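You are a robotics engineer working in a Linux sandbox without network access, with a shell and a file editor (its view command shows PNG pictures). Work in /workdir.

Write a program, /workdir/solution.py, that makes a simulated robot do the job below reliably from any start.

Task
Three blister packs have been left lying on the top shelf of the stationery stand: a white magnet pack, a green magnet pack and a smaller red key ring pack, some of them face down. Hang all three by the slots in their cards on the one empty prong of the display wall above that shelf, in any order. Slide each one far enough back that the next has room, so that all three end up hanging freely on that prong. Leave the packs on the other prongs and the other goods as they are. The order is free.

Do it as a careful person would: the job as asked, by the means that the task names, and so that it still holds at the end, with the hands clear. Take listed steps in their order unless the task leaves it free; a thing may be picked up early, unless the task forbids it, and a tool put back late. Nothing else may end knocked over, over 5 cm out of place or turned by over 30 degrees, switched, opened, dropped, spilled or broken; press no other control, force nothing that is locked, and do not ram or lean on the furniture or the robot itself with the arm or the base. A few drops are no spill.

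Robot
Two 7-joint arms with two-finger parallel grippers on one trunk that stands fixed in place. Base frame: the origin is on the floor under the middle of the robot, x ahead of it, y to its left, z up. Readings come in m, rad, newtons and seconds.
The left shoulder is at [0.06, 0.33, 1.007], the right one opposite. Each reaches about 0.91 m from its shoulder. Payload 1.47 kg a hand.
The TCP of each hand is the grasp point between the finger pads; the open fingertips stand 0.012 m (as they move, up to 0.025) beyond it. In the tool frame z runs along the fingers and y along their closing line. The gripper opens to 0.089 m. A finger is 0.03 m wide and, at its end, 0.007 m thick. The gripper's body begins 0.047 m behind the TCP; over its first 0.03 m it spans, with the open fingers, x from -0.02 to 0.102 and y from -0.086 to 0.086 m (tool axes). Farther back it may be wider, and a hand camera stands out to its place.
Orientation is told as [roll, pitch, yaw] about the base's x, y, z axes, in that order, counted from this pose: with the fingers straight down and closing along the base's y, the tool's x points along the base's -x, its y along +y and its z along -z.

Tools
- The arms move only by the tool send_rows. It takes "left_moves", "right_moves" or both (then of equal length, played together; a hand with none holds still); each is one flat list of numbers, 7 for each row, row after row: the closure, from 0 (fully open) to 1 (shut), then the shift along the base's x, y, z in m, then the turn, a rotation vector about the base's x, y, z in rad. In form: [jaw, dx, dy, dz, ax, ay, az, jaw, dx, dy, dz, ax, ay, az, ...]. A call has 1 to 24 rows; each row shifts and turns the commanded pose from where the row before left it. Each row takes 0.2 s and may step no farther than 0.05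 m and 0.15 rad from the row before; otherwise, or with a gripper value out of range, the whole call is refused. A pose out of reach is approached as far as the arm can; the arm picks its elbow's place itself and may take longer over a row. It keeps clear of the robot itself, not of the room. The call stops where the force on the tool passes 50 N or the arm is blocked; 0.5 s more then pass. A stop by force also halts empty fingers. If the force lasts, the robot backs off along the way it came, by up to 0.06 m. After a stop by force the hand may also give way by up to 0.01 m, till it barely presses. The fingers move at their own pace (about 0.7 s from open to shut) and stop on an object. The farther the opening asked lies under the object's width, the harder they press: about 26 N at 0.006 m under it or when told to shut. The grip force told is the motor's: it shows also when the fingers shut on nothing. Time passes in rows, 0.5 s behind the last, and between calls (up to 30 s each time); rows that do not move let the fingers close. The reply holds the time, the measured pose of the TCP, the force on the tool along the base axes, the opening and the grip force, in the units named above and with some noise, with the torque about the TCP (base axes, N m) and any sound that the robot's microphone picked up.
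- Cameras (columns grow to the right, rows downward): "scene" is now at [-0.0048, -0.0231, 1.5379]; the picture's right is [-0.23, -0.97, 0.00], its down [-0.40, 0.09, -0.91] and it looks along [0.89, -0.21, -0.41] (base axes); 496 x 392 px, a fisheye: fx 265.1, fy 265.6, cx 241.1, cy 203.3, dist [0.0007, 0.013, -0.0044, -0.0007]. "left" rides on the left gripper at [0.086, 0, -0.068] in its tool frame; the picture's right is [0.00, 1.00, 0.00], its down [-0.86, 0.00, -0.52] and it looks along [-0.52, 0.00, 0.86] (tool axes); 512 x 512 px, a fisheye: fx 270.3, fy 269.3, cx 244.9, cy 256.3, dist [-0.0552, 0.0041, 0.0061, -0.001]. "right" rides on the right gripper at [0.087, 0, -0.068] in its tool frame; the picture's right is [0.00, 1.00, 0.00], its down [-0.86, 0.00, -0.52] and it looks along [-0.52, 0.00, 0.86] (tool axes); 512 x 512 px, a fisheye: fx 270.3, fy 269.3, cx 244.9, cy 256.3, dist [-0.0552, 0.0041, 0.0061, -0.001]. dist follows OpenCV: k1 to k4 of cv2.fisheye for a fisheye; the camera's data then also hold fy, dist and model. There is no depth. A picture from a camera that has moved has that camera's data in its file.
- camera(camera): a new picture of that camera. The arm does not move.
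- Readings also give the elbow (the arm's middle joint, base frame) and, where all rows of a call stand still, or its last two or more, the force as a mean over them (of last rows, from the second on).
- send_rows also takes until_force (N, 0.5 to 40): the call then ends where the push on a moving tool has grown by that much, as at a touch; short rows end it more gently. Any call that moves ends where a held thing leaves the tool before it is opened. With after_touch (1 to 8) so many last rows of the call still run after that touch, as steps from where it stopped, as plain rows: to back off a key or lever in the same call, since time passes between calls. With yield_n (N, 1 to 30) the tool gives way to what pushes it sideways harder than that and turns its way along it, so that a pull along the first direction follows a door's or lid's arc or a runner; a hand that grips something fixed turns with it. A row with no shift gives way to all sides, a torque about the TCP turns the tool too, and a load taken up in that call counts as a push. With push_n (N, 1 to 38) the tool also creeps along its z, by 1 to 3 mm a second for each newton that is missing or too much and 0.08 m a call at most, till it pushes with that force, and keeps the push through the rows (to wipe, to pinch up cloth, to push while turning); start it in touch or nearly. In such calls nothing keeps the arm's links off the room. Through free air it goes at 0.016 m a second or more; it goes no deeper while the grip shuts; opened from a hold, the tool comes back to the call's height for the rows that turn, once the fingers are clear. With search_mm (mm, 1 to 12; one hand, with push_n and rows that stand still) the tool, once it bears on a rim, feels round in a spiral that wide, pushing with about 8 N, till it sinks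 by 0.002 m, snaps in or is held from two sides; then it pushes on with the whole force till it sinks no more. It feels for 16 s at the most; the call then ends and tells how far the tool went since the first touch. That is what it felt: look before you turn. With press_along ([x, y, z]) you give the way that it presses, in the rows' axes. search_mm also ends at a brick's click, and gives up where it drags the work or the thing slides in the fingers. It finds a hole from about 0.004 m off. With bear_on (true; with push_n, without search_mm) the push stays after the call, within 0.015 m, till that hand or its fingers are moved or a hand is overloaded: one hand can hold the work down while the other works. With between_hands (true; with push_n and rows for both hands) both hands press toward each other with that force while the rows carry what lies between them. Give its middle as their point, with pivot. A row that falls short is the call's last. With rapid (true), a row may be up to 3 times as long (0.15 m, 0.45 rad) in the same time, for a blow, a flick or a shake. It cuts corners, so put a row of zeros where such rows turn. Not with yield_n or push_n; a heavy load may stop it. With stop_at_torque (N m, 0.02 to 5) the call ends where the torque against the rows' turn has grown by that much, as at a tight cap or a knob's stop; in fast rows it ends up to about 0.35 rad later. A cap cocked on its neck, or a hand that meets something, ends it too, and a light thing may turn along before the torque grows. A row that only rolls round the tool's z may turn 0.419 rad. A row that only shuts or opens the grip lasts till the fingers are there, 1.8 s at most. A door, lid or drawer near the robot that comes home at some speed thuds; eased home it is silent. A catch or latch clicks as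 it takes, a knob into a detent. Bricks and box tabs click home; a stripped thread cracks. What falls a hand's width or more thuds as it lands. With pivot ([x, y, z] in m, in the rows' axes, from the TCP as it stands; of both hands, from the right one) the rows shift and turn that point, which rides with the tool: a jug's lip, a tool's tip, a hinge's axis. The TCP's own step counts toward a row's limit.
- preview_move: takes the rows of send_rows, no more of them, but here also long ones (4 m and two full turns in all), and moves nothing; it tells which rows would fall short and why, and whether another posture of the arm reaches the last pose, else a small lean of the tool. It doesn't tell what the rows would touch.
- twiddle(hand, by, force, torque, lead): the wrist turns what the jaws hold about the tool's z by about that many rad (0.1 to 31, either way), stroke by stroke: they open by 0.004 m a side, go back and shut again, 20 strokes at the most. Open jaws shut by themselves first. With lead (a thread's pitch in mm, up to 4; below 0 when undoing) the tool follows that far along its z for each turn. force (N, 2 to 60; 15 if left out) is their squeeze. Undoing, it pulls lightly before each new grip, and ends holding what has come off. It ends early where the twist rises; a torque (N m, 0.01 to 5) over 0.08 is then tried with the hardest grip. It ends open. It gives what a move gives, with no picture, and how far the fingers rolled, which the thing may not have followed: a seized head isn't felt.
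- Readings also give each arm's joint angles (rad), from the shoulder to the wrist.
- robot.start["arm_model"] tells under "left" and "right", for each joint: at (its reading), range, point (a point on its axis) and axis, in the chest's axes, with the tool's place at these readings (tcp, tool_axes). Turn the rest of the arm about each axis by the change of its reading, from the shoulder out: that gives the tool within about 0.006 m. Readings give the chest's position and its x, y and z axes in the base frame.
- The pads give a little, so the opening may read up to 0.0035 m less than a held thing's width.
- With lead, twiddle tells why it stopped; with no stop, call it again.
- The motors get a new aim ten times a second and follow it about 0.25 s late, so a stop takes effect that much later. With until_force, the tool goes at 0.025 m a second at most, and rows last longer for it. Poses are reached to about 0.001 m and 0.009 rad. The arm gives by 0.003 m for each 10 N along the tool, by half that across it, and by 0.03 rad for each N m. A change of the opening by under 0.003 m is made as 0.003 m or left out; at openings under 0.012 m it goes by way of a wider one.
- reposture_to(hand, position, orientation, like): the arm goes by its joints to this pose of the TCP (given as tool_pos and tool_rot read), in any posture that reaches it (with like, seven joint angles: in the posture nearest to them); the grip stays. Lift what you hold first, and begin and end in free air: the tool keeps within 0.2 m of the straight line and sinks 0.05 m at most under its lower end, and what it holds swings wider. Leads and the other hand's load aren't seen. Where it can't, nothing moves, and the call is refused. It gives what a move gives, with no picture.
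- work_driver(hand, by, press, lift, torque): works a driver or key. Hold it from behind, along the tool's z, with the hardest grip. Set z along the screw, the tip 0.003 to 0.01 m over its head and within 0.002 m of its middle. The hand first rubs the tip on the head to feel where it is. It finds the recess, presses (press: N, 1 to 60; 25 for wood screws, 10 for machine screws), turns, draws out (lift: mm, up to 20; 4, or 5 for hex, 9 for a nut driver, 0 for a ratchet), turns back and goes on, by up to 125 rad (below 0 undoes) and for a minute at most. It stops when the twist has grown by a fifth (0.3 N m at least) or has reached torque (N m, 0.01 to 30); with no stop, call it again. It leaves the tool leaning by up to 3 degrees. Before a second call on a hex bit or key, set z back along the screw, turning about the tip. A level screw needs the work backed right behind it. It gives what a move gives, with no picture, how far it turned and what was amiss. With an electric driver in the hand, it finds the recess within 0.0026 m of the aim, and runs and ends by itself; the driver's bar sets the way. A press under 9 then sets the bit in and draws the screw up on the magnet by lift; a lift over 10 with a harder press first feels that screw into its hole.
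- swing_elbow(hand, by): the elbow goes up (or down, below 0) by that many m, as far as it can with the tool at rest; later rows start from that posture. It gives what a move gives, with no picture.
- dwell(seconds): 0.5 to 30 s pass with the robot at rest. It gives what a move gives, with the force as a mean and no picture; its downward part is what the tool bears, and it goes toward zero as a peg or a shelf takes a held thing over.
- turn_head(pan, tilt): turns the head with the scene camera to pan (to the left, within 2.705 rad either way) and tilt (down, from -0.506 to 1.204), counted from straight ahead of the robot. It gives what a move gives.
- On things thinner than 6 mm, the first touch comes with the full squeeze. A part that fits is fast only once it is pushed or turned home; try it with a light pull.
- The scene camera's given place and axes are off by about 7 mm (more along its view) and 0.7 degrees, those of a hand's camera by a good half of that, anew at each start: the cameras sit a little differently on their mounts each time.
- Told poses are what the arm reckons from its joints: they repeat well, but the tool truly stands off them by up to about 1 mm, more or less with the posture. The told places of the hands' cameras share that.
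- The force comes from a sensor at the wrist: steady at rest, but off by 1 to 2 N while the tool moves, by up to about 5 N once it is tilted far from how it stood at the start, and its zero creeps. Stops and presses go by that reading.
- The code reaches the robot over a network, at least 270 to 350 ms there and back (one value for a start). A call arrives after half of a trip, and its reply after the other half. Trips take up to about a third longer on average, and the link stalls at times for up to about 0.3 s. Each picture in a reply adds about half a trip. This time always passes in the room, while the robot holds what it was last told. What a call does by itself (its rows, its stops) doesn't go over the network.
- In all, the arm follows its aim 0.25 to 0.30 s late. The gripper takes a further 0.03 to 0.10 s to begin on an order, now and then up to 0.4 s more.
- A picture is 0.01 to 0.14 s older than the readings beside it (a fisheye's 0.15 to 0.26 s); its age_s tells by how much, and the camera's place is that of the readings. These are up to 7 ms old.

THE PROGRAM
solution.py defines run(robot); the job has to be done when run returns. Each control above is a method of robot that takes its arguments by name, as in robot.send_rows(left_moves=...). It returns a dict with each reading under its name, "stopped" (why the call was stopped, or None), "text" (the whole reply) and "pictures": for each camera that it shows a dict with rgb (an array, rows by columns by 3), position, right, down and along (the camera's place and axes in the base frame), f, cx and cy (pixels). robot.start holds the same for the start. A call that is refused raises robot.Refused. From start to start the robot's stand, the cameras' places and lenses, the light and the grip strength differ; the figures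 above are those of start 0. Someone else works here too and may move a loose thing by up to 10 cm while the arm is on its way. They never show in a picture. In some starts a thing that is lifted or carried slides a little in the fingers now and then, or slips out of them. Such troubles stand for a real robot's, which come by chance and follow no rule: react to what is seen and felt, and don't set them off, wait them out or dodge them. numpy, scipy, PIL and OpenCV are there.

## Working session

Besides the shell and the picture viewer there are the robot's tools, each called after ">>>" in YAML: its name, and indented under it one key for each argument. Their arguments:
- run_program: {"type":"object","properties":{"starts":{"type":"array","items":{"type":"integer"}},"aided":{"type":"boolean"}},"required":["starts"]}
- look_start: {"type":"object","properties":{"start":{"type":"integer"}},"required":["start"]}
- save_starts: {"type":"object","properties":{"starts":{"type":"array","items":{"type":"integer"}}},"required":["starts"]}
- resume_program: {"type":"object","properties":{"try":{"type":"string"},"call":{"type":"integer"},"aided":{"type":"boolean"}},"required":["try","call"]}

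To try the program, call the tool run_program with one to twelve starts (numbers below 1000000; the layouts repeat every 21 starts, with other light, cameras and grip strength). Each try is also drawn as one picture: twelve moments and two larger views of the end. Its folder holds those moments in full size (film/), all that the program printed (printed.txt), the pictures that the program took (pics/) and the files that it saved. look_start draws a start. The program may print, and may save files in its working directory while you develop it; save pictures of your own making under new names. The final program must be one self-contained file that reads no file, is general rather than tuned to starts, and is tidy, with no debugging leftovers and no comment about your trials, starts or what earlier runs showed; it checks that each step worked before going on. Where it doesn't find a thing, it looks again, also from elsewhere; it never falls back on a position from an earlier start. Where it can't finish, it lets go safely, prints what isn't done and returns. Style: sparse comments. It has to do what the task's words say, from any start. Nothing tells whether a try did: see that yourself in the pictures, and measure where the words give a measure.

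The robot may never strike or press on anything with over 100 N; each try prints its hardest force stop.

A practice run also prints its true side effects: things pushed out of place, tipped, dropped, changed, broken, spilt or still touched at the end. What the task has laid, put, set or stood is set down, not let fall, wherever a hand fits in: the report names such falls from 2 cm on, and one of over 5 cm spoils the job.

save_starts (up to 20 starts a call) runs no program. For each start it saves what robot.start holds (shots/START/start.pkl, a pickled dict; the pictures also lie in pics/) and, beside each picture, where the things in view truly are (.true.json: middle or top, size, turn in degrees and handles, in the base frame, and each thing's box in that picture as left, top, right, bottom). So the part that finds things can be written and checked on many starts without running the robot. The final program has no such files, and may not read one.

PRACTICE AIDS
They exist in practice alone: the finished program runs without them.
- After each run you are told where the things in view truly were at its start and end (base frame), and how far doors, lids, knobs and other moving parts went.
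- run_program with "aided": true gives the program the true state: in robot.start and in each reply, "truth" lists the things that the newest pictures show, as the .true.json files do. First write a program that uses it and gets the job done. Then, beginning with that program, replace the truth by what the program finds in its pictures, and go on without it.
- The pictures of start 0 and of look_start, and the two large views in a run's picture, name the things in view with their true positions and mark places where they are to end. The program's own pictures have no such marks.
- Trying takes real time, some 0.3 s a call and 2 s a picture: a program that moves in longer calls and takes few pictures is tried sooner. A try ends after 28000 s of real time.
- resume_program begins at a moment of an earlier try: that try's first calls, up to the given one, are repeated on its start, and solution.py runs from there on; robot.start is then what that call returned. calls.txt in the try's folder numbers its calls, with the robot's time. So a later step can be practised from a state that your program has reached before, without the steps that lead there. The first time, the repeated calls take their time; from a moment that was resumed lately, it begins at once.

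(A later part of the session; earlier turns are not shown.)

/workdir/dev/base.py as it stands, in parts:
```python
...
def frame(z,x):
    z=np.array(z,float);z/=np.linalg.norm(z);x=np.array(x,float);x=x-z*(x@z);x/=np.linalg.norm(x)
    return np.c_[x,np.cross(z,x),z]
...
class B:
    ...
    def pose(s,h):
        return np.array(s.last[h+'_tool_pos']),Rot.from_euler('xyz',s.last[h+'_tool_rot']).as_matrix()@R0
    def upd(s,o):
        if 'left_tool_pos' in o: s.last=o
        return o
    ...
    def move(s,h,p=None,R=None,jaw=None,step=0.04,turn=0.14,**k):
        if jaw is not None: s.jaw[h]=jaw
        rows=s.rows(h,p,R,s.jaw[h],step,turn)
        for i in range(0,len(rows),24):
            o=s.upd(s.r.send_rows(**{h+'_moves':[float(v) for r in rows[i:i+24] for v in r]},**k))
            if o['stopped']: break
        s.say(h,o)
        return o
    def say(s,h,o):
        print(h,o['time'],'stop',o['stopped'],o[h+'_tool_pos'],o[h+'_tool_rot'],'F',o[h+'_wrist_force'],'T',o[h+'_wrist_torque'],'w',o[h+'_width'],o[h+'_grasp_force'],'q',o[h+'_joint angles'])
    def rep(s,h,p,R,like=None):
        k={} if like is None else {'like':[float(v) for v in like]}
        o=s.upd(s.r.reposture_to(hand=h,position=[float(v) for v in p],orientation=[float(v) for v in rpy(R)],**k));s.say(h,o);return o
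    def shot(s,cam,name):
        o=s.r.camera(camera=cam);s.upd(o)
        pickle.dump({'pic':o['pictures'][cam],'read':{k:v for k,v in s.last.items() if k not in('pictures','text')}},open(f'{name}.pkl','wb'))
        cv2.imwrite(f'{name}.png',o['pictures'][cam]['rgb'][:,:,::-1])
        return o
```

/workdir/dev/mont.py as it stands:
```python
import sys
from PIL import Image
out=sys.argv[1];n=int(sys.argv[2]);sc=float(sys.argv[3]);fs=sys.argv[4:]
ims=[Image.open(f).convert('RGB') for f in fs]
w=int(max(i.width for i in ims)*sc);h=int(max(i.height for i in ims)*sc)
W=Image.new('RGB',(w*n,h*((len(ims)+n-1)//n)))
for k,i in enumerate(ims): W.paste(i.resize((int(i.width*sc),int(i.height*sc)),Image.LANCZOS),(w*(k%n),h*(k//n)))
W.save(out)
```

View /tmp/a.png

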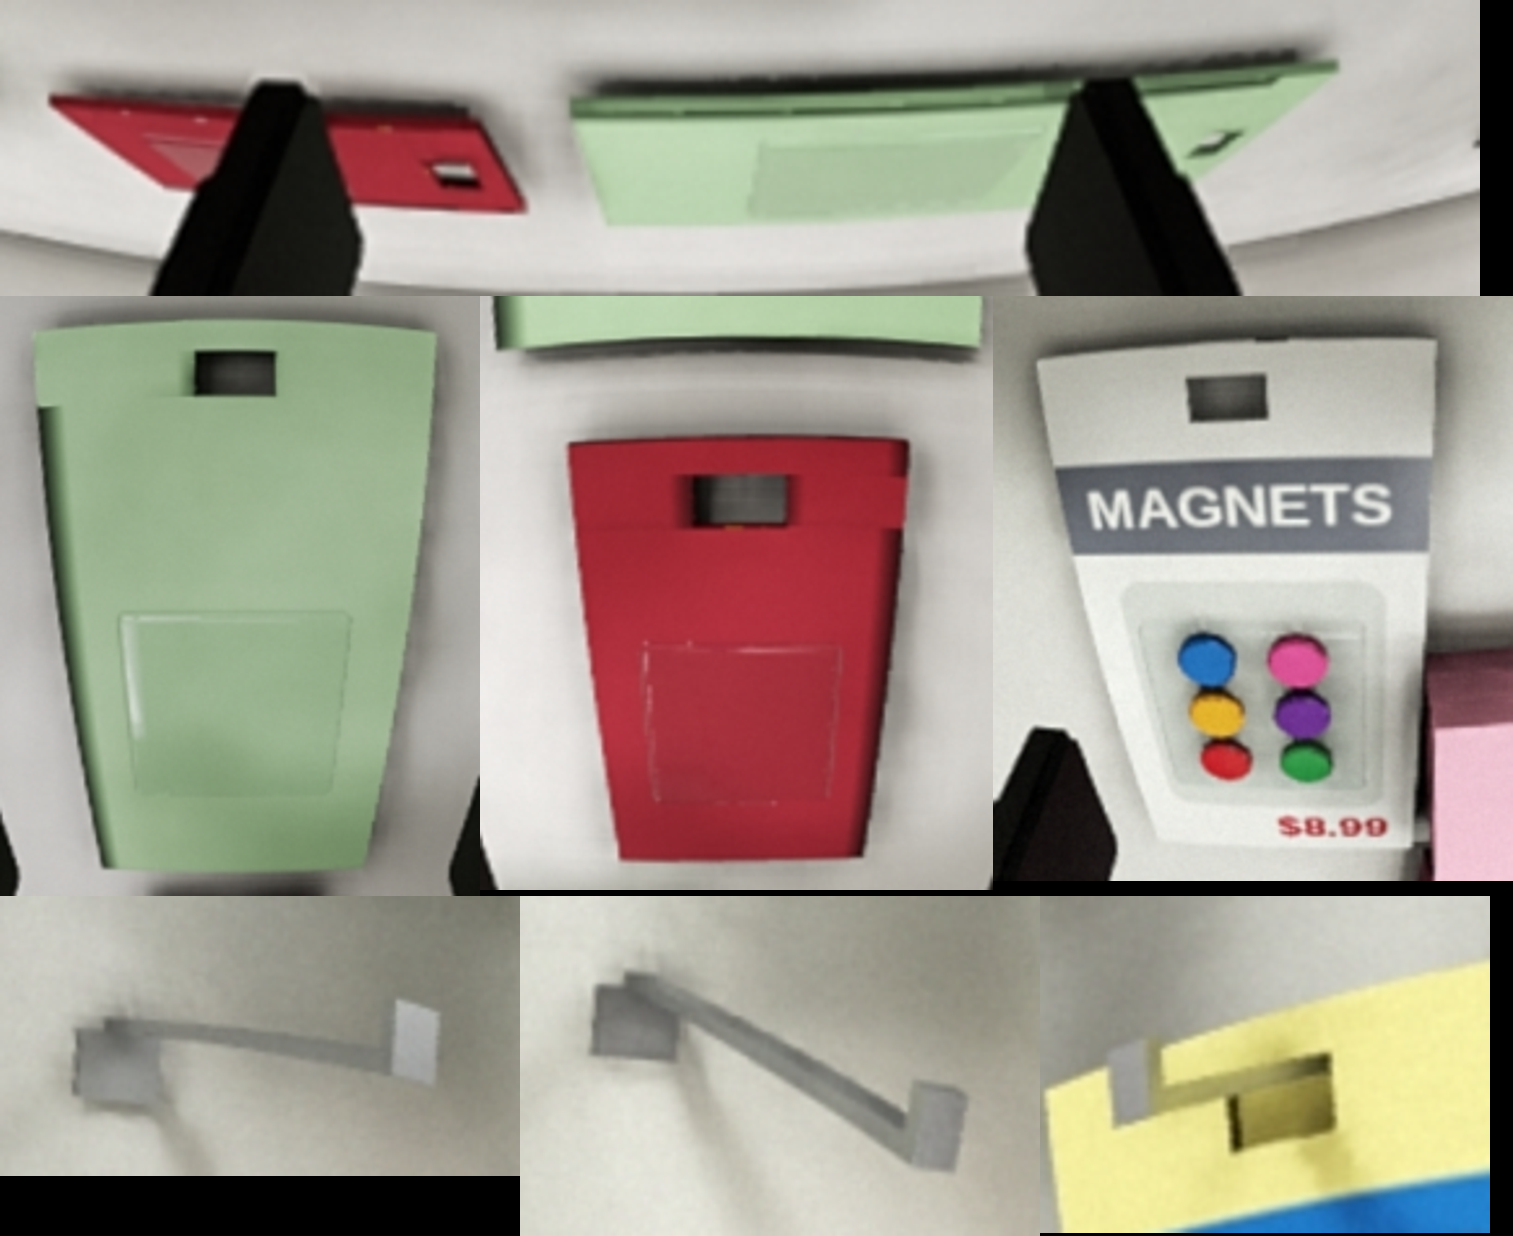

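```bash
cd /workdir/dev; cat > cam.py <<'E'
import numpy as np, cv2, pickle
def axes(p): return np.c_[p['right'],p['down'],p['along']]
def project(p,P):
    q=(np.asarray(P,float)-p['position'])@axes(p)
    r=np.hypot(q[...,0],q[...,1])+1e-12;t=np.arctan2(r,q[...,2]);k=p['dist']
    d=t*(1+k[0]*t**2+k[1]*t**4+k[2]*t**6+k[3]*t**8)/r
    return np.stack([p['cx']+p['f']*d*q[...,0],p['cy']+p['fy']*d*q[...,1]],-1)
def ray(p,uv):
    uv=np.asarray(uv,float);x=(uv[...,0]-p['cx'])/p['f'];y=(uv[...,1]-p['cy'])/p['fy'];d=np.hypot(x,y)+1e-12;t=d.copy();k=p['dist']
    for _ in range(8): t=t-(t*(1+k[0]*t**2+k[1]*t**4+k[2]*t**6+k[3]*t**8)-d)/(1+3*k[0]*t**2+5*k[1]*t**4+7*k[2]*t**6+9*k[3]*t**8)
    return np.stack([np.sin(t)*x/d,np.sin(t)*y/d,np.cos(t)],-1)@axes(p).T
def ortho(p,o,u,v,ur,vr,res,grid=None):
    a=np.arange(ur[0],ur[1]+1e-9,res);b=np.arange(vr[0],vr[1]+1e-9,res)
    P=np.array(o,float)+a[None,:,None]*np.array(u,float)+b[:,None,None]*np.array(v,float)
    m=project(p,P).astype(np.float32)
    im=cv2.remap(p['rgb'],m[...,0],m[...,1],cv2.INTER_CUBIC)
    if grid:
        for g in np.arange(np.ceil(ur[0]/grid)*grid,ur[1],grid):
            i=int(round((g-ur[0])/res)); im[::6,min(i,im.shape[1]-1)]=(0,0,255); cv2.putText(im,'%d'%round(g*1000),(i+1,10),0,0.35,(0,0,255))
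        for g in np.arange(np.ceil(vr[0]/grid)*grid,vr[1],grid):
            i=int(round((g-vr[0])/res)); im[min(i,im.shape[0]-1),::6]=(0,0,255); cv2.putText(im,'%d'%round(g*1000),(1,i-1),0,0.35,(0,0,255))
    return im
def load(f): return pickle.load(open(f,'rb'))['pic']
def save(f,rows):
    rows=[r if isinstance(r,list) else [r] for r in rows]
    W=np.zeros((sum(max(i.shape[0] for i in r) for r in rows),max(sum(i.shape[1] for i in r) for r in rows),3),np.uint8);y=0
    for r in rows:
        x=0
        for i in r:
            if i.ndim==2: i=np.dstack([i]*3)
            W[y:y+i.shape[0],x:x+i.shape[1]]=i;x+=i.shape[1]
        y+=max(i.shape[0] for i in r)
    cv2.imwrite(f,W[:,:,::-1])
E
cat > kin.py <<'E'
import numpy as np, pickle
from scipy.spatial.transform import Rotation as Rot
from scipy.optimize import least_squares
M=pickle.load(open('/workdir/shots/0/start.pkl','rb'))['arm_model']
CH=np.array([0,0,1.007])
def fk(h,q,pts=False):
    m=M[h];R=np.eye(3);t=np.zeros(3);P=[]
    for i in range(7):
        p=np.array(m['point'][i]);a=np.array(m['axis'][i]);a=a/np.linalg.norm(a)
        P.append(R@p+t+CH)
        Ri=Rot.from_rotvec(a*(q[i]-m['at'][i])).as_matrix()
        t=t+R@(p-Ri@p);R=R@Ri
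    T=R@np.array(m['tool_axes']).T
    p=R@np.array(m['tcp'])+t+CH
    return (p,T,np.array(P)) if pts else (p,T)
def ik(h,p,R,q0,w=0.01):
    r=np.array(M[h]['range'])
    def f(q):
        a,b=fk(h,q);return np.r_[(a-p)*5,Rot.from_matrix(b@R.T).as_rotvec(),w*(q-q0)]
    s=least_squares(f,np.clip(q0,r[:,0]+.06,r[:,1]-.06),bounds=(r[:,0]+.05,r[:,1]-.05))
    return s.x,np.linalg.norm(s.fun[:6])
E
cat > e2.py <<'E'
def run(robot):
    b=B(robot)
    b.move('left',[0.30,0.30,1.25])
    b.move('right',[0.35,-0.25,1.0])
    for k,(y,z) in enumerate([(-0.268,0.787),(-0.21,0.787),(-0.19,0.795),(-0.108,0.787),(-0.02,0.787)]):
        R=frame([1,0,-0.6],[0,0,-1])
        cam=np.array([0.405,y,z]); p=cam-R@np.array([0.087,0,-0.068])
        if k==0: b.move('right',p+[0,0,0.08],R)
        b.move('right',p,R); b.shot('right',f'side{k}')
    b.move('right',[0.40,-0.2,1.0],frame([0,0,-1],[-1,0,0]))
    b.move('right',[0.30,-0.35,1.2])
    b.move('left',[0.45,0.25,1.15],frame([0,0,-1],[0,-1,0]))
    b.move('left',[0.45,0.15,1.15],frame([0,0,-1],[1,0,0]))
    H=frame([1,0,0],[0,0,1])
    b.move('left',[0.53,0.0,1.155],H)
    for k,p in enumerate([[0.62,0,1.155],[0.64,0,1.155],[0.64,0.015,1.155],[0.64,-0.015,1.155],[0.64,0.0,1.175],[0.62,0.02,1.175]]):
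        b.move('left',p,H); b.shot('left',f'hook{k}')
    b.move('left',[0.55,0,1.155],H)
    for k,a in enumerate([0.5,0.9]):
        R=frame([np.cos(a),-np.sin(a),0],[0,0,1])
        b.move('left',[0.55,0.0,1.155],R)
        b.move('left',[0.615,0.0,1.155] if k==0 else [0.59,0.0,1.155],R); b.shot('left',f'hookside{k}')
        b.move('left',[0.55,0.0,1.155],R)
E
cat base.py e2.py > ../solution.py
```

```text
(no output)
```

>>> run_program:
  starts: [0]

```text
start 0: the program ran to its end; ended at 55 s after 39 calls; force stops 0; side effects: none; picture: runs/005_start0/film.png
truly, at the start (base frame, m): magnet pack middle [0.56, 0.23, 0.785], turned 180.0 degrees; empty shop hook top [0.67, 0.0, 1.24], turned -90.0 degrees; magnet pack middle [0.53, -0.108, 0.785], turned 180.0 degrees; key ring pack middle [0.53, -0.268, 0.785], turned 180.0 degrees; twine pack middle [0.649, 0.162, 1.402], turned -90.0 degrees; padlock pack middle [0.649, 0.0, 1.402], turned -90.0 degrees; eraser pack middle [0.649, -0.163, 1.402], turned -90.0 degrees; binder clip pack middle [0.649, 0.162, 1.162], turned -90.0 degrees; padlock pack middle [0.679, 0.0, 1.402], turned -90.0 degrees; key tag pack middle [0.649, -0.163, 1.162], turned -90.0 degrees; binder clip pack middle [0.679, 0.162, 1.162], turned -90.0 degrees; twine pack middle [0.648, -0.325, 1.402], turned -90.0 degrees; eraser pack middle [0.649, 0.325, 1.402], turned -90.0 degrees; binder clip pack middle [0.648, -0.325, 1.162], turned -90.0 degrees; key tag pack middle [0.649, 0.325, 1.162], turned -90.0 degrees
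truly, at the end (base frame, m): magnet pack middle [0.56, 0.23, 0.785], turned 180.0 degrees; empty shop hook top [0.67, 0.0, 1.24], turned -90.0 degrees; magnet pack middle [0.53, -0.108, 0.785], turned 180.0 degrees; key ring pack middle [0.53, -0.268, 0.785], turned 180.0 degrees; binder clip pack middle [0.649, 0.162, 1.162], turned -90.0 degrees; key tag pack middle [0.649, -0.163, 1.162], turned -90.0 degrees; binder clip pack middle [0.679, 0.162, 1.162], turned -90.0 degrees; padlock pack middle [0.649, 0.0, 1.402], turned -90.0 degrees; padlock pack middle [0.679, 0.0, 1.402], turned -90.0 degrees; twine pack middle [0.649, 0.162, 1.402], turned -90.0 degrees; eraser pack middle [0.649, -0.163, 1.402], turned -90.0 degrees; key tag pack middle [0.649, 0.325, 1.162], turned -90.0 degrees; binder clip pack middle [0.648, -0.325, 1.162], turned -90.0 degrees; binder clip pack middle [0.678, -0.325, 1.162], turned -90.0 degrees; magnet pack middle [0.648, -0.488, 1.162], turned -90.0 degrees; twine pack middle [0.648, -0.325, 1.402], turned -90.0 degrees
8, 0.419]
left 31.3 stop None [0.5301, -0.0007, 1.1543] [-1.454, 1.566, 1.682] F [-0.5, 0.4, -0.1] T [-0.02, -0.03, -0.04] w 0.0888 0.0 q [-0.778, -0.843, 1.225, 2.161, -1.669, 0.204, 2.464]
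left 32.7 stop None [0.6202, -0.0001, 1.1556] [-2.578, 1.567, 0.566] F [-1.2, 0.5, 0.0] T [-0.03, -0.01, -0.06] w 0.0888 0.0 q [-1.18, -0.74, 1.489, 1.892, -1.836, 0.216, 2.597]
left 34.3 stop None [0.6397, -0.0002, 1.155] [-2.716, 1.569, 0.426] F [-1.0, -0.3, -0.2] T [-0.02, -0.04, 0.06] w 0.0888 0.1 q [-1.276, -0.731, 1.555, 1.829, -1.857, 0.215, 2.613]
left 35.8 stop None [0.6405, 0.0152, 1.1543] [1.571, 1.566, -1.572] F [-0.4, 0.2, -0.2] T [-0.03, -0.05, -0.02] w 0.0888 0.1 q [-1.264, -0.695, 1.546, 1.854, -1.955, 0.225, 2.681]
left 38.1 stop None [0.6402, -0.0132, 1.1557] [-2.267, 1.567, 0.875] F [-0.7, 0.1, -0.2] T [-0.02, -0.06, 0.02] w 0.0888 0.1 q [-1.29, -0.761, 1.562, 1.805, -1.772, 0.199, 2.552]
left 40.5 stop None [0.6397, -0.002, 1.1752] [-0.22, 1.567, 2.922] F [-0.4, 0.2, 0.1] T [-0.02, -0.01, 0.01] w 0.0888 0.1 q [-1.271, -0.723, 1.518, 1.806, -1.759, 0.173, 2.498]
left 42.1 stop None [0.6201, 0.0203, 1.1744] [-0.019, 1.567, 3.121] F [-0.9, 0.2, -0.1] T [-0.02, -0.03, 0.0] w 0.0888 0.1 q [-1.145, -0.688, 1.424, 1.904, -1.897, 0.188, 2.597]
left 44.0 stop None [0.5498, -0.0002, 1.1557] [2.89, 1.566, -0.251] F [-0.6, 0.1, 0.0] T [-0.02, -0.02, -0.01] w 0.0888 0.1 q [-0.869, -0.834, 1.272, 2.103, -1.709, 0.195, 2.519]
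left 45.7 stop None [0.5505, -0.0, 1.1536] [-0.433, 1.567, 2.208] F [-1.1, 0.7, -0.6] T [-0.05, -0.08, 0.0] w 0.0888 0.1 q [0.098, -0.195, 0.49, 2.176, -2.951, 0.429, 3.058]
left 47.1 stop None [0.615, 0.0012, 1.1559] [-0.784, 1.571, 1.859] F [-0.6, 0.2, -0.6] T [-0.05, -0.08, 0.04] w 0.0888 0.0 q [0.08, 0.005, 0.459, 1.983, -3.039, 0.417, 3.044]
left 48.9 stop None [0.5493, 0.0001, 1.155] [-1.066, 1.571, 1.576] F [-0.9, -0.1, -0.4] T [-0.03, -0.05, 0.09] w 0.0888 0.0 q [0.115, -0.199, 0.475, 2.18, -2.937, 0.431, 3.044]
left 52.5 stop None [0.5507, -0.0006, 1.1547] [0.328, 1.571, 2.574] F [-0.8, 0.3, -0.6] T [-0.06, -0.03, 0.1] w 0.0888 0.0 q [2.136, -1.059, -1.353, 2.063, -2.896, 0.209, 1.881]
left 53.5 stop None [0.5889, -0.001, 1.155] [-0.363, 1.57, 1.869] F [-1.1, -0.3, -0.5] T [-0.05, -0.02, 0.12] w 0.0888 0.1 q [2.246, -1.136, -1.426, 1.915, -2.808, 0.138, 1.695]
left 55.0 stop None [0.5513, 0.001, 1.1553] [0.292, 1.571, 2.54] F [-0.9, 0.0, -0.6] T [-0.07, -0.03, 0.13] w 0.0888 0.0 q [2.152, -1.164, -1.351, 2.082, -2.756, 0.239, 1.648]
```

```bash
cd /workdir/dev; cat > t.py <<'E'
from cam import *
D='../runs/005_start0/'
rows=[]
for k,x,yr in [(0,0.4975,(-0.34,-0.18)),(1,0.4975,(-0.29,-0.13)),(3,0.485,(-0.21,-0.01)),(4,0.485,(-0.12,0.04))]:
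    p=load(D+f'side{k}.pkl');print(p['position'])
    rows.append(ortho(p,[x,0,0.78],[0,1,0],[0,0,1],yr,(-0.008,0.018),0.00015,0.005 if 0 else 0.01)[:,:1400])
r=[]
for k in (0,1,4):
    p=load(D+f'hook{k}.pkl');print(p['position'])
    r.append(ortho(p,[0.62,0,1.24],[0,-1,0],[0,0,-1],(-0.015,0.015),(-0.02,0.02),0.0001,0.005))
rows.append(r)
for k in (0,1):
    p=load(D+f'hookside{k}.pkl');print(p['position'])
    rows.append(ortho(p,[0.6,0,1.24],[1,0,0],[0,0,-1],(0.0,0.14),(-0.015,0.015),0.0001,0.01))
save('/tmp/a.png',rows)
E
python3 t.py
```

```text
[ 0.406  -0.2669  0.7869]
[ 0.4054 -0.2107  0.788 ]
[ 0.406  -0.1078  0.7871]
[ 0.4067 -0.0199  0.7877]
[5.5240e-01 2.0000e-04 1.2414e+00]
[5.7180e-01 3.0000e-04 1.2409e+00]
[ 0.5722 -0.0026  1.2616]
[0.5553 0.0332 1.2424]
[0.5487 0.0528 1.2412]
```

View /tmp/a.png

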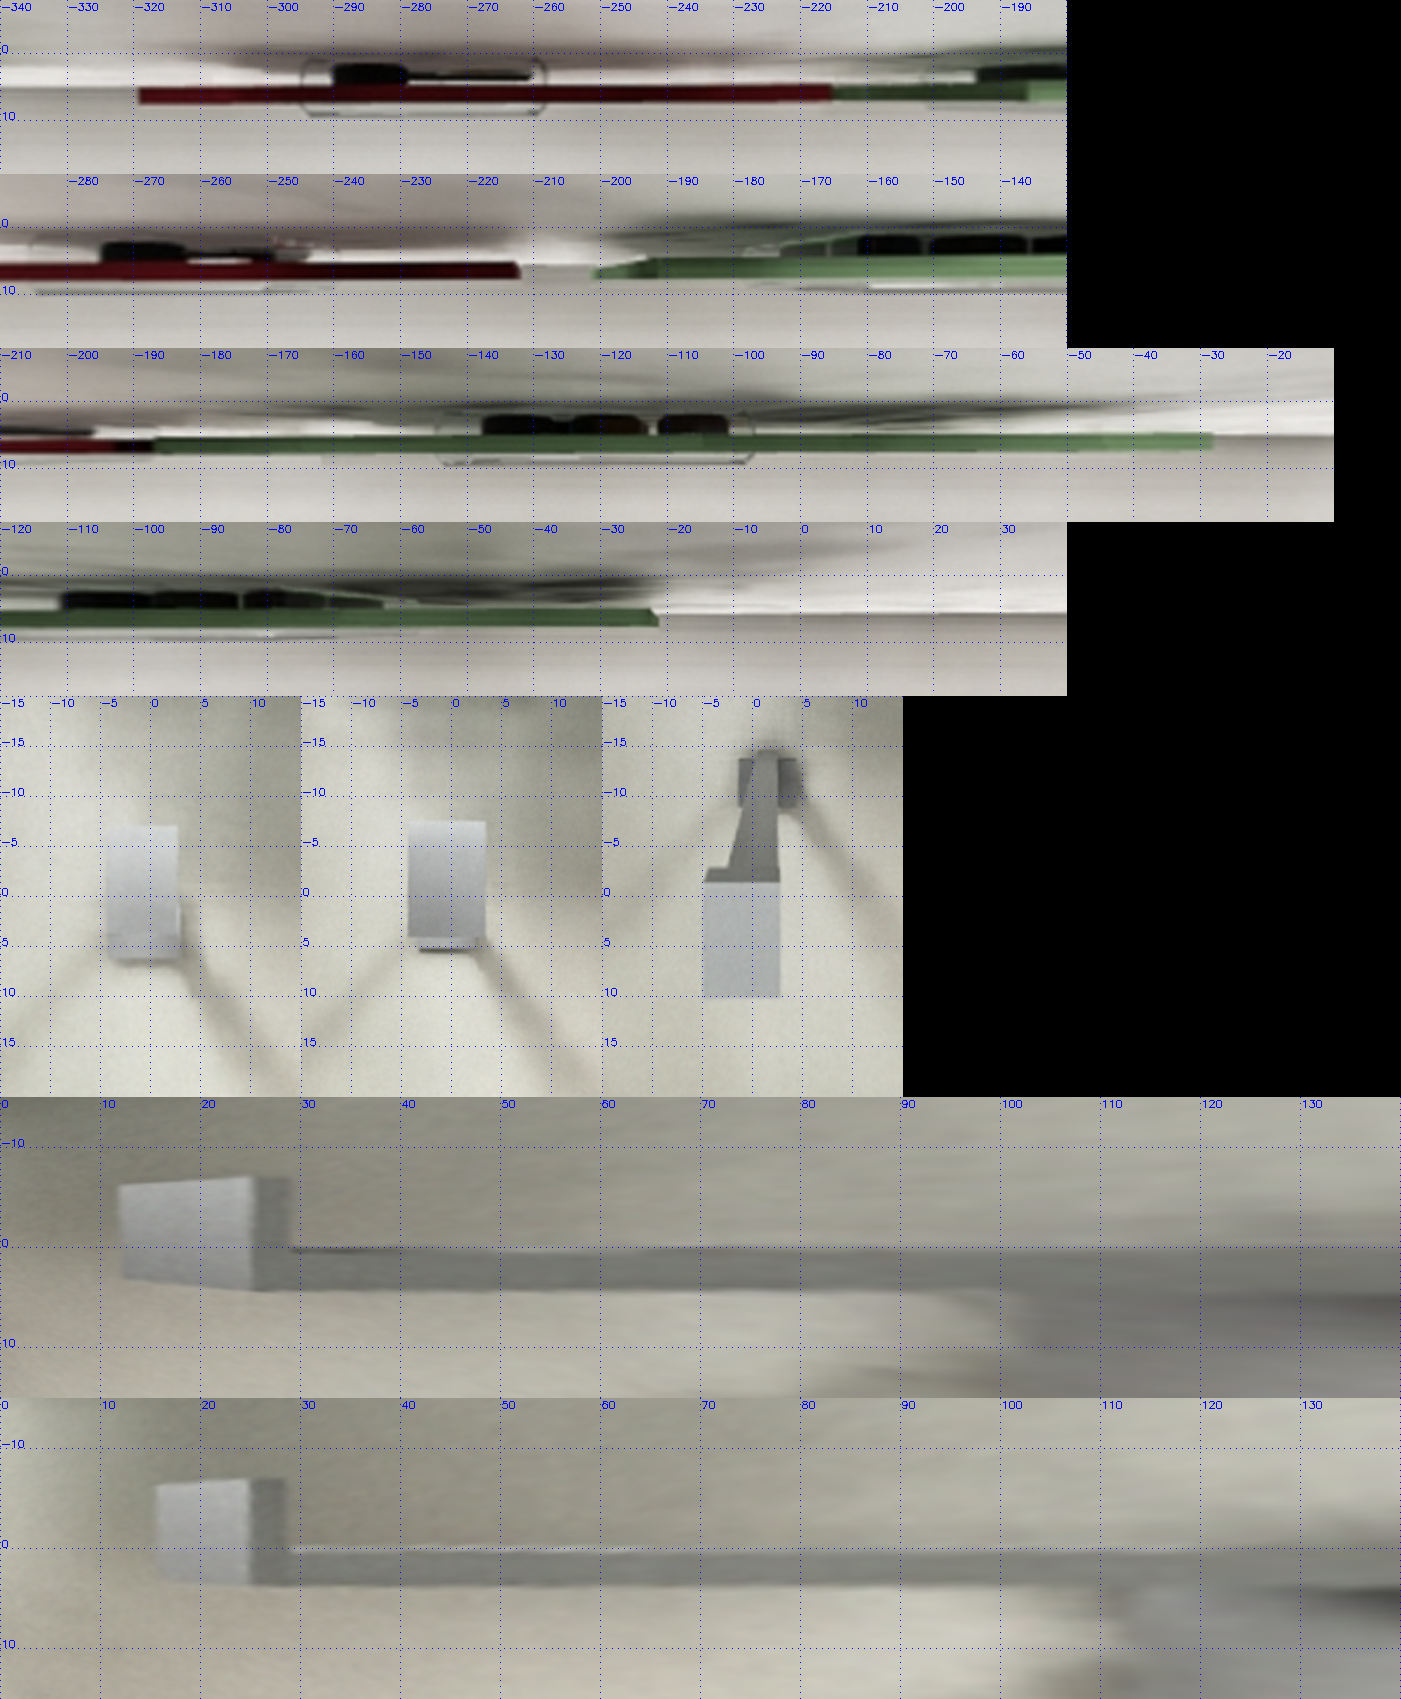

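```bash
cd /workdir/dev; ls; cat > t.py <<'E'
from cam import *
D='../runs/004_start0/'
r=[]
for n,c,s,z in [('white0',[0.56,0.23],-1,0.7855),('green0',[0.53,-0.108],1,0.788),('red0',[0.53,-0.268],1,0.788)]:
    p=load(D+n+'.pkl');print(p['position'])
    r.append(ortho(p,[*c,z],[s,0,0],[0,-s,0],(-0.055,0.055),(-0.095,0.095),0.00022,0.01))
save('/tmp/a.png',[r])
E
python3 t.py
```

```text
base.py
cam.py
crop.py
e1.py
e2.py
kin.py
mont.py
t.py
[0.5595 0.1443 0.9471]
[ 0.5296 -0.0241  0.9284]
[ 0.5309 -0.1831  0.9171]
```

View /tmp/a.png

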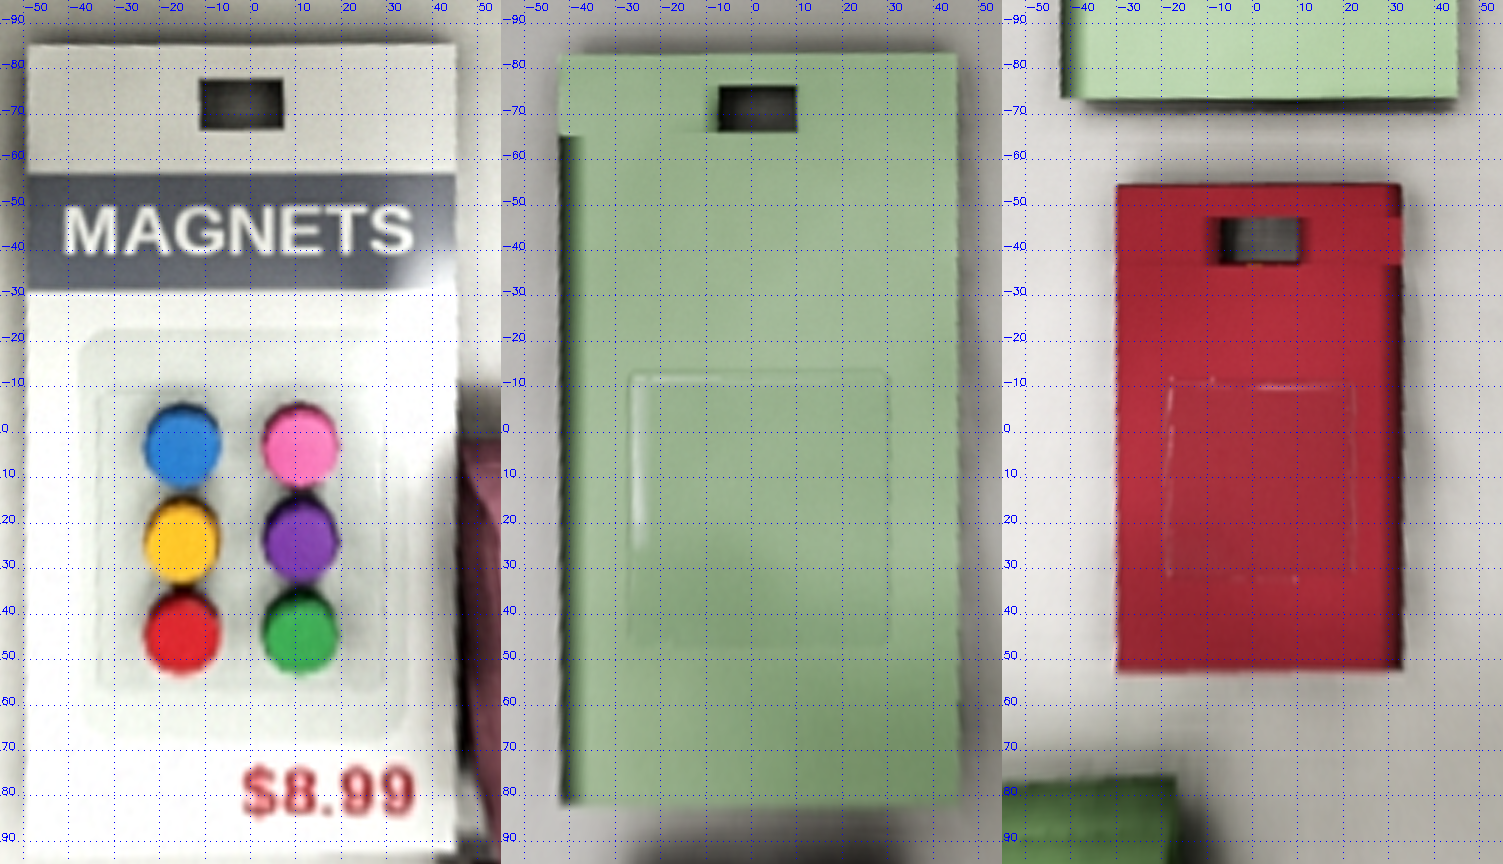

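```bash
cd /workdir/dev; cat > e3.py <<'E'
def jw(w): return float(np.clip(1-w/0.089,0,1))
def hold(b,h,w,n=1):
    b.jaw[h]=jw(w)
    o=b.upd(b.r.send_rows(**{h+'_moves':[b.jaw[h],0,0,0,0,0,0]*n}));b.say(h,o);return o
def run(robot):
    b=B(robot)
    b.move('right',[0.35,-0.3,1.1])
    Rl=frame([0,0,-1],[0,-1,0]); Rr=frame([0,0,-1],[0,1,0])
    b.move('left',[0.50,0.15,1.0],Rl)
    b.move('left',[0.55,0.08,0.83],Rl)
    for w in (0.089,0.075,0.065,0.057,0.05,0.041,0.02,0.0):
        b.move('left',[0.55,0.08,0.812],Rl,jaw=jw(w)); hold(b,'left',w,2)
        b.shot('left','fing%d'%(w*1000))
        b.move('left',[0.55,0.08,0.785],Rl,step=0.002,until_force=3)
        hold(b,'left',w,3)
        b.move('left',[0.55,0.08,0.815],Rl)
    b.move('left',[0.55,0.1,0.88],Rl,jaw=jw(0.07))
    b.move('left',[0.56,0.2477,0.88],Rl)
    b.move('left',[0.56,0.2477,0.815],Rl); b.shot('left','w_pre')
    b.move('left',[0.56,0.2477,0.795],Rl,step=0.002,until_force=2)
    hold(b,'left',0.07,2);b.shot('left','w_touch')
    hold(b,'left',0.05,1);hold(b,'left',0.05,3);b.shot('left','w_shut')
    b.move('left',[0.56,0.2477,0.87],Rl,step=0.01);b.shot('left','w_up')
    b.move('right',[0.50,-0.11,1.0],Rr)
    b.move('right',[0.53,-0.1257,0.815],Rr,jaw=jw(0.07)); b.shot('right','g_pre')
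    b.move('right',[0.53,-0.1257,0.795],Rr,step=0.002,until_force=2)
    hold(b,'right',0.07,2);b.shot('right','g_touch')
    hold(b,'right',0.05,1);hold(b,'right',0.05,3);b.shot('right','g_shut')
    b.move('right',[0.53,-0.1257,0.87],Rr,step=0.01);b.shot('right','g_up')
    b.shot('scene','s')
E
sed -i "s/'q',o\[h+'_joint angles'\])/'q',np.round(o[h+'_joint angles'],2).tolist())/" base.py
cat base.py e3.py > ../solution.py
```

```text
(no output)
```

>>> run_program:
  starts: [0]

```text
start 0: the program ran to its end; ended at 104 s after 75 calls; force stops 0; side effects: none; picture: runs/006_start0/film.png
truly, at the start (base frame, m): magnet pack middle [0.56, 0.23, 0.785], turned 180.0 degrees; empty shop hook top [0.67, 0.0, 1.24], turned -90.0 degrees; magnet pack middle [0.53, -0.108, 0.785], turned 180.0 degrees; key ring pack middle [0.53, -0.268, 0.785], turned 180.0 degrees; twine pack middle [0.649, 0.162, 1.402], turned -90.0 degrees; padlock pack middle [0.649, 0.0, 1.402], turned -90.0 degrees; eraser pack middle [0.649, -0.163, 1.402], turned -90.0 degrees; binder clip pack middle [0.649, 0.162, 1.162], turned -90.0 degrees; padlock pack middle [0.679, 0.0, 1.402], turned -90.0 degrees; key tag pack middle [0.649, -0.163, 1.162], turned -90.0 degrees; binder clip pack middle [0.679, 0.162, 1.162], turned -90.0 degrees; twine pack middle [0.648, -0.325, 1.402], turned -90.0 degrees; eraser pack middle [0.649, 0.325, 1.402], turned -90.0 degrees; binder clip pack middle [0.648, -0.325, 1.162], turned -90.0 degrees; key tag pack middle [0.649, 0.325, 1.162], turned -90.0 degrees
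truly, at the end (base frame, m): magnet pack middle [0.562, 0.23, 0.785], turned -180.0 degrees; empty shop hook top [0.67, 0.0, 1.24], turned -90.0 degrees; magnet pack middle [0.541, -0.107, 0.785], turned -180.0 degrees; key ring pack middle [0.53, -0.268, 0.785], turned 180.0 degrees; sticky notes middle [0.483, 0.266, 0.805], turned -86.0 degrees; sticky notes middle [0.476, 0.267, 0.795], turned -86.0 degrees; sticky notes middle [0.474, 0.267, 0.785], turned -86.0 degrees; sticky notes middle [0.475, 0.363, 0.795], turned -93.0 degrees; sticky notes middle [0.475, 0.363, 0.785], turned -93.0 degrees; sticky notes middle [0.475, 0.459, 0.795], turned -93.0 degrees; sticky notes middle [0.475, 0.459, 0.785], turned -93.0 degrees; envelope box middle [0.497, -0.231, 0.61], turned -89.0 degrees; sticky notes middle [0.474, -0.396, 0.805], turned -87.0 degrees; sticky notes middle [0.474, -0.396, 0.795], turned -87.0 degrees; sticky notes middle [0.474, -0.396, 0.785], turned -87.0 degrees; key tag pack middle [0.649, 0.325, 1.162], turned -90.0 degrees
, -0.06] w 0.0708 2.3 q [0.18, 0.33, -0.02, 2.07, 0.0, 0.74, -1.41]
left 77.7 stop stopped in row 2 (left hand): the force on the tool changed by as much as was asked; the commanded pose now lies on the row's line, as far along as the tool got [0.5615, 0.2476, 0.8201] [0.007, -0.003, 1.571] F [0.4, -0.3, 2.6] T [0.03, 0.15, 0.0] w 0.0703 0.8 q [0.18, 0.33, -0.02, 2.07, 0.0, 0.75, -1.41]
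left 79.0 stop None [0.5611, 0.248, 0.8206] [-0.002, 0.0, 1.569] F [0.7, -0.3, 3.3] T [0.01, 0.14, 0.01] w 0.0703 0.9 q [0.18, 0.32, -0.02, 2.08, 0.0, 0.74, -1.41]
left 80.7 stop None [0.5612, 0.248, 0.8229] [0.0, -0.009, 1.571] F [0.6, 0.2, 6.4] T [0.05, 0.25, 0.0] w 0.0504 0.8 q [0.18, 0.32, -0.02, 2.07, -0.0, 0.75, -1.4]
left 82.2 stop None [0.5615, 0.2478, 0.8222] [-0.002, -0.009, 1.571] F [1.3, -0.2, 5.0] T [0.06, 0.2, 0.0] w 0.0504 0.2 q [0.18, 0.32, -0.02, 2.07, -0.0, 0.74, -1.4]
left 84.5 stop None [0.5583, 0.2477, 0.8678] [-0.003, 0.002, 1.571] F [-0.3, -0.4, -0.2] T [0.05, -0.03, 0.0] w 0.0504 0.0 q [0.18, 0.23, -0.01, 2.05, 0.0, 0.85, -1.41]
right 89.0 stop None [0.4994, -0.1118, 1.0012] [-0.001, 0.0, -1.566] F [-0.1, 0.0, -0.1] T [0.0, -0.02, 0.0] w 0.0888 0.0 q [0.69, 0.05, -0.23, 1.88, 0.01, 1.21, -1.13]
right 91.7 stop None [0.5303, -0.1239, 0.8146] [0.004, 0.003, -1.573] F [-0.3, 0.0, -0.3] T [0.0, -0.04, 0.01] w 0.0701 0.1 q [0.65, 0.36, -0.25, 2.06, 0.13, 0.73, -1.25]
right 94.2 stop stopped in row 6 (right hand): the force on the tool changed by as much as was asked; the commanded pose now lies on the row's line, as far along as the tool got [0.5305, -0.1249, 0.8071] [0.002, 0.003, -1.573] F [0.0, -0.1, 0.6] T [0.02, 0.04, 0.0] w 0.0701 0.7 q [0.65, 0.38, -0.24, 2.06, 0.14, 0.72, -1.26]
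right 95.4 stop None [0.5305, -0.1249, 0.8071] [0.002, 0.003, -1.574] F [-0.1, 0.0, 0.4] T [0.01, 0.03, 0.0] w 0.0701 0.3 q [0.65, 0.38, -0.24, 2.06, 0.14, 0.72, -1.26]
right 98.1 stop stopped in row 1 (right hand): the held thing left the tool; the commanded pose is now the measured one [0.533, -0.1244, 0.8132] [0.019, -0.002, -1.573] F [0.2, -0.3, -0.2] T [0.04, 0.03, 0.01] w 0.0508 0.5 q [0.65, 0.36, -0.25, 2.06, 0.12, 0.71, -1.24]
right 99.5 stop None [0.5331, -0.1243, 0.8131] [0.017, -0.002, -1.572] F [0.0, -0.3, -0.3] T [0.04, 0.0, 0.01] w 0.0508 0.0 q [0.65, 0.36, -0.25, 2.06, 0.12, 0.71, -1.24]
right 102.9 stop None [0.5302, -0.1251, 0.8695] [0.002, 0.003, -1.573] F [-0.1, -0.1, -0.4] T [0.02, -0.02, 0.0] w 0.0508 0.1 q [0.65, 0.26, -0.26, 2.02, 0.09, 0.87, -1.22]
```

```bash
cd /workdir/runs/006_start0; sed -e 's/stopped in row.*tool got/TOUCH/' -e 's/ q \[.*//' printed.txt | awk 'NR>3 && NR<48' | grep -v "0.81[1-6]\d*\] " | awk '{print}' | cut -c1-130 | awk 'NR%5==4 || NR>40'; python3 /workdir/dev/mont.py /tmp/a.png 3 0.9 fing89.png fing0.png w_pre.png g_pre.png g_touch.png g_shut.png
```

```text
left 16.1 stop None [0.5497, 0.0804, 0.8145] [0.007, -0.002, 1.578] F [-0.2, 0.1, 0.1] T [-0.03, -0.04, 0.0] w 0.0888 0.0
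left 24.8 stop None [0.5495, 0.0801, 0.8143] [0.0, -0.005, 1.567] F [0.0, -0.4, 0.0] T [0.05, 0.01, 0.0] w 0.0748 0.1
left 33.3 stop None [0.5493, 0.08, 0.8146] [0.0, -0.005, 1.574] F [-0.2, 0.0, 0.0] T [-0.01, -0.02, -0.01] w 0.0648 0.0
left 41.5 stop None [0.5491, 0.0799, 0.8152] [-0.002, -0.006, 1.571] F [-0.2, 0.2, -0.2] T [-0.02, -0.03, 0.0] w 0.0569 0.0
left 49.0 stop None [0.55, 0.0805, 0.8151] [-0.002, -0.005, 1.571] F [-0.2, -0.3, 0.0] T [0.04, -0.04, -0.01] w 0.0499 0.0
left 61.7 stop TOUCH [0.5504, 0.0802, 0.8051] [-0.002, -0.005, 1.571] F [-0.6, -0.1, 0.6] T [0.01, -0.02, 0.0] w 0.0199 0.3
left 70.5 stop None [0.5503, 0.0804, 0.8043] [-0.004, 0.0, 1.575] F [0.2, -0.2, 0.3] T [0.03, 0.05, 0.0] w 0.0 21.4
left 77.7 stop TOUCH [0.5615, 0.2476, 0.8201] [0.007, -0.003, 1.571] F [0.4, -0.3, 2.6] T [0.03, 0.15, 0.0] w 0.0703 0.8grep: warning: stray \ before d
```

View /tmp/a.png

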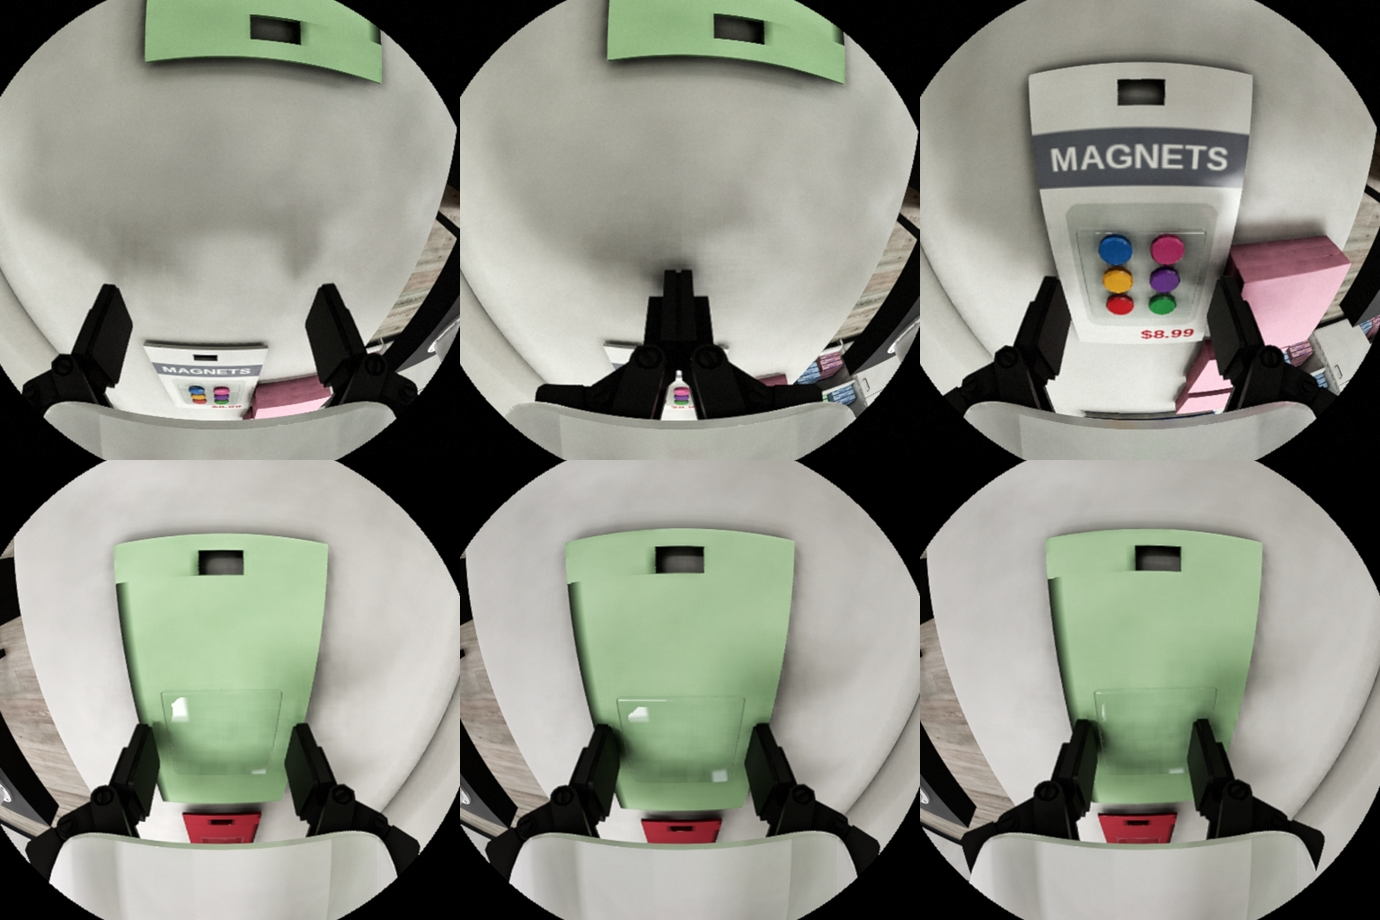

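```bash
cd /workdir/runs/006_start0; sed -e 's/stopped in row.*tool got/TOUCH/' -e 's/ q \[.*//' printed.txt | grep -A1 TOUCH | grep -v TOUCH | grep left | cut -c1-130; sed -e 's/ q \[.*//' printed.txt | grep -B2 "left 77.7" | cut -c1-200
```

```text
left 15.1 stop None [0.55, 0.08, 0.7922] [-0.002, 0.0, 1.569] F [-0.3, 0.1, 0.4] T [0.0, -0.02, 0.0] w 0.0888 0.1
left 23.8 stop None [0.5511, 0.0797, 0.7972] [0.0, 0.003, 1.569] F [0.3, 0.2, 0.7] T [0.0, 0.02, 0.0] w 0.0748 0.0
left 32.3 stop None [0.5502, 0.0798, 0.8001] [0.002, 0.004, 1.574] F [-0.4, 0.2, 0.1] T [0.0, -0.06, 0.01] w 0.0648 0.2
left 40.5 stop None [0.551, 0.0801, 0.8013] [0.0, 0.004, 1.571] F [0.1, 0.2, 0.5] T [0.01, 0.0, 0.0] w 0.0569 0.2
left 47.9 stop None [0.5504, 0.0797, 0.8027] [0.0, 0.004, 1.571] F [-0.3, 0.1, 0.0] T [-0.03, -0.03, 0.01] w 0.0499 0.2
left 55.3 stop None [0.5497, 0.0798, 0.8038] [0.0, 0.004, 1.571] F [-0.3, -0.3, 0.2] T [0.07, -0.03, 0.0] w 0.0408 0.0
left 63.2 stop None [0.5505, 0.0802, 0.8052] [-0.002, -0.005, 1.571] F [-0.2, -0.3, 0.4] T [0.03, 0.0, 0.01] w 0.0199 0.1
left 70.5 stop None [0.5503, 0.0804, 0.8043] [-0.004, 0.0, 1.575] F [0.2, -0.2, 0.3] T [0.03, 0.05, 0.0] w 0.0 21.4
left 79.0 stop None [0.5611, 0.248, 0.8206] [-0.002, 0.0, 1.569] F [0.7, -0.3, 3.3] T [0.01, 0.14, 0.01] w 0.0703 0.9
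left 74.6 stop None [0.5604, 0.2477, 0.8801] [0.005, 0.0, 1.569] F [0.3, -0.1, 0.0] T [-0.01, 0.04, 0.0] w 0.0701 0.0
left 75.9 stop None [0.5618, 0.2476, 0.8196] [0.003, -0.002, 1.571] F [-0.2, 1.0, 8.9] T [0.03, 0.42, -0.06] w 0.0708 2.3
left 77.7 stop stopped in row 2 (left hand): the force on the tool changed by as much as was asked; the commanded pose now lies on the row's line, as far along as the tool got [0.5615, 0.2476, 0.8201]
```

```bash
cd /workdir/dev; cat >> base.py <<'E'
def jw(w): return float(np.clip(1-w/0.089,0,1))
def hold(b,h,w,n=1,**k):
    b.jaw[h]=jw(w)
    o=b.upd(b.r.send_rows(**{h+'_moves':[b.jaw[h],0,0,0,0,0,0]*n},**k));b.say(h,o);return o
def reach(w): return np.interp(w,[0,.02,.041,.05,.057,.065,.075,.0888],[.0243,.0252,.0238,.0227,.0213,.0198,.0172,.0122])
E
sed -i "s/'stop',o\['stopped'\],/'stop',(o['stopped'] or '')[15:70],/; s/,'q',np.round(o\[h+'_joint angles'\],2).tolist())/,*(['q',np.round(o[h+'_joint angles'],2).tolist()] if getattr(s,'q',0) else []))/" base.py
cat > e4.py <<'E'
def run(robot):
    b=B(robot)
    b.move('right',[0.35,-0.3,1.1])
    Rl=frame([0,0,-1],[-1,0,0]); Rr=frame([0,0,-1],[0,1,0])
    b.move('left',[0.50,0.2,1.0],Rl,jaw=jw(0.074))
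    b.move('left',[0.56,0.2477,0.88],Rl)
    b.move('left',[0.56,0.2477,0.815],Rl); b.shot('left','w_pre')
    print('white')
    b.move('left',[0.56,0.2477,0.795],Rl,step=0.002,until_force=2)
    b.shot('left','w_touch')
    hold(b,'left',0.05,1);hold(b,'left',0.05,3);b.shot('left','w_shut')
    b.move('left',[0.56,0.2477,0.83],Rl,step=0.005);b.shot('left','w_up')
    b.move('left',[0.56,0.2477,0.807],Rl,step=0.005,until_force=2)
    hold(b,'left',0.074,1)
    b.move('left',[0.5,0.25,1.0],Rl)
    print('green')
    b.move('right',[0.50,-0.11,1.0],Rr)
    b.move('right',[0.53,-0.1257,0.82],Rr,jaw=jw(0.066)); b.shot('right','g_pre')
    b.move('right',[0.53,-0.1257,0.795],Rr,step=0.002,until_force=2)
    p=b.pose('right')[0]
    b.move('right',p-[0,0,0.003],Rr)
    for w in (0.062,0.058,0.055,0.052): hold(b,'right',w,1);b.shot('right','g_%d'%(w*1000))
    b.move('right',[0.53,-0.1257,0.83],Rr,step=0.005);b.shot('right','g_up')
    b.move('right',[0.53,-0.1257,0.81],Rr,step=0.005,until_force=2)
    hold(b,'right',0.07,1)
    b.move('right',[0.53,-0.1257,0.86],Rr)
    print('red')
    b.move('right',[0.53,-0.2795,0.85],Rr,jaw=jw(0.05))
    b.move('right',[0.53,-0.2795,0.82],Rr); b.shot('right','r_pre')
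    b.move('right',[0.53,-0.2795,0.795],Rr,step=0.002,until_force=2)
    p=b.pose('right')[0]
    b.move('right',p-[0,0,0.002],Rr)
    for w in (0.045,0.041,0.038,0.035): hold(b,'right',w,1);b.shot('right','r_%d'%(w*1000))
    b.move('right',[0.53,-0.2795,0.83],Rr,step=0.005);b.shot('right','r_up')
E
cat base.py e4.py > ../solution.py
```

```text
(no output)
```

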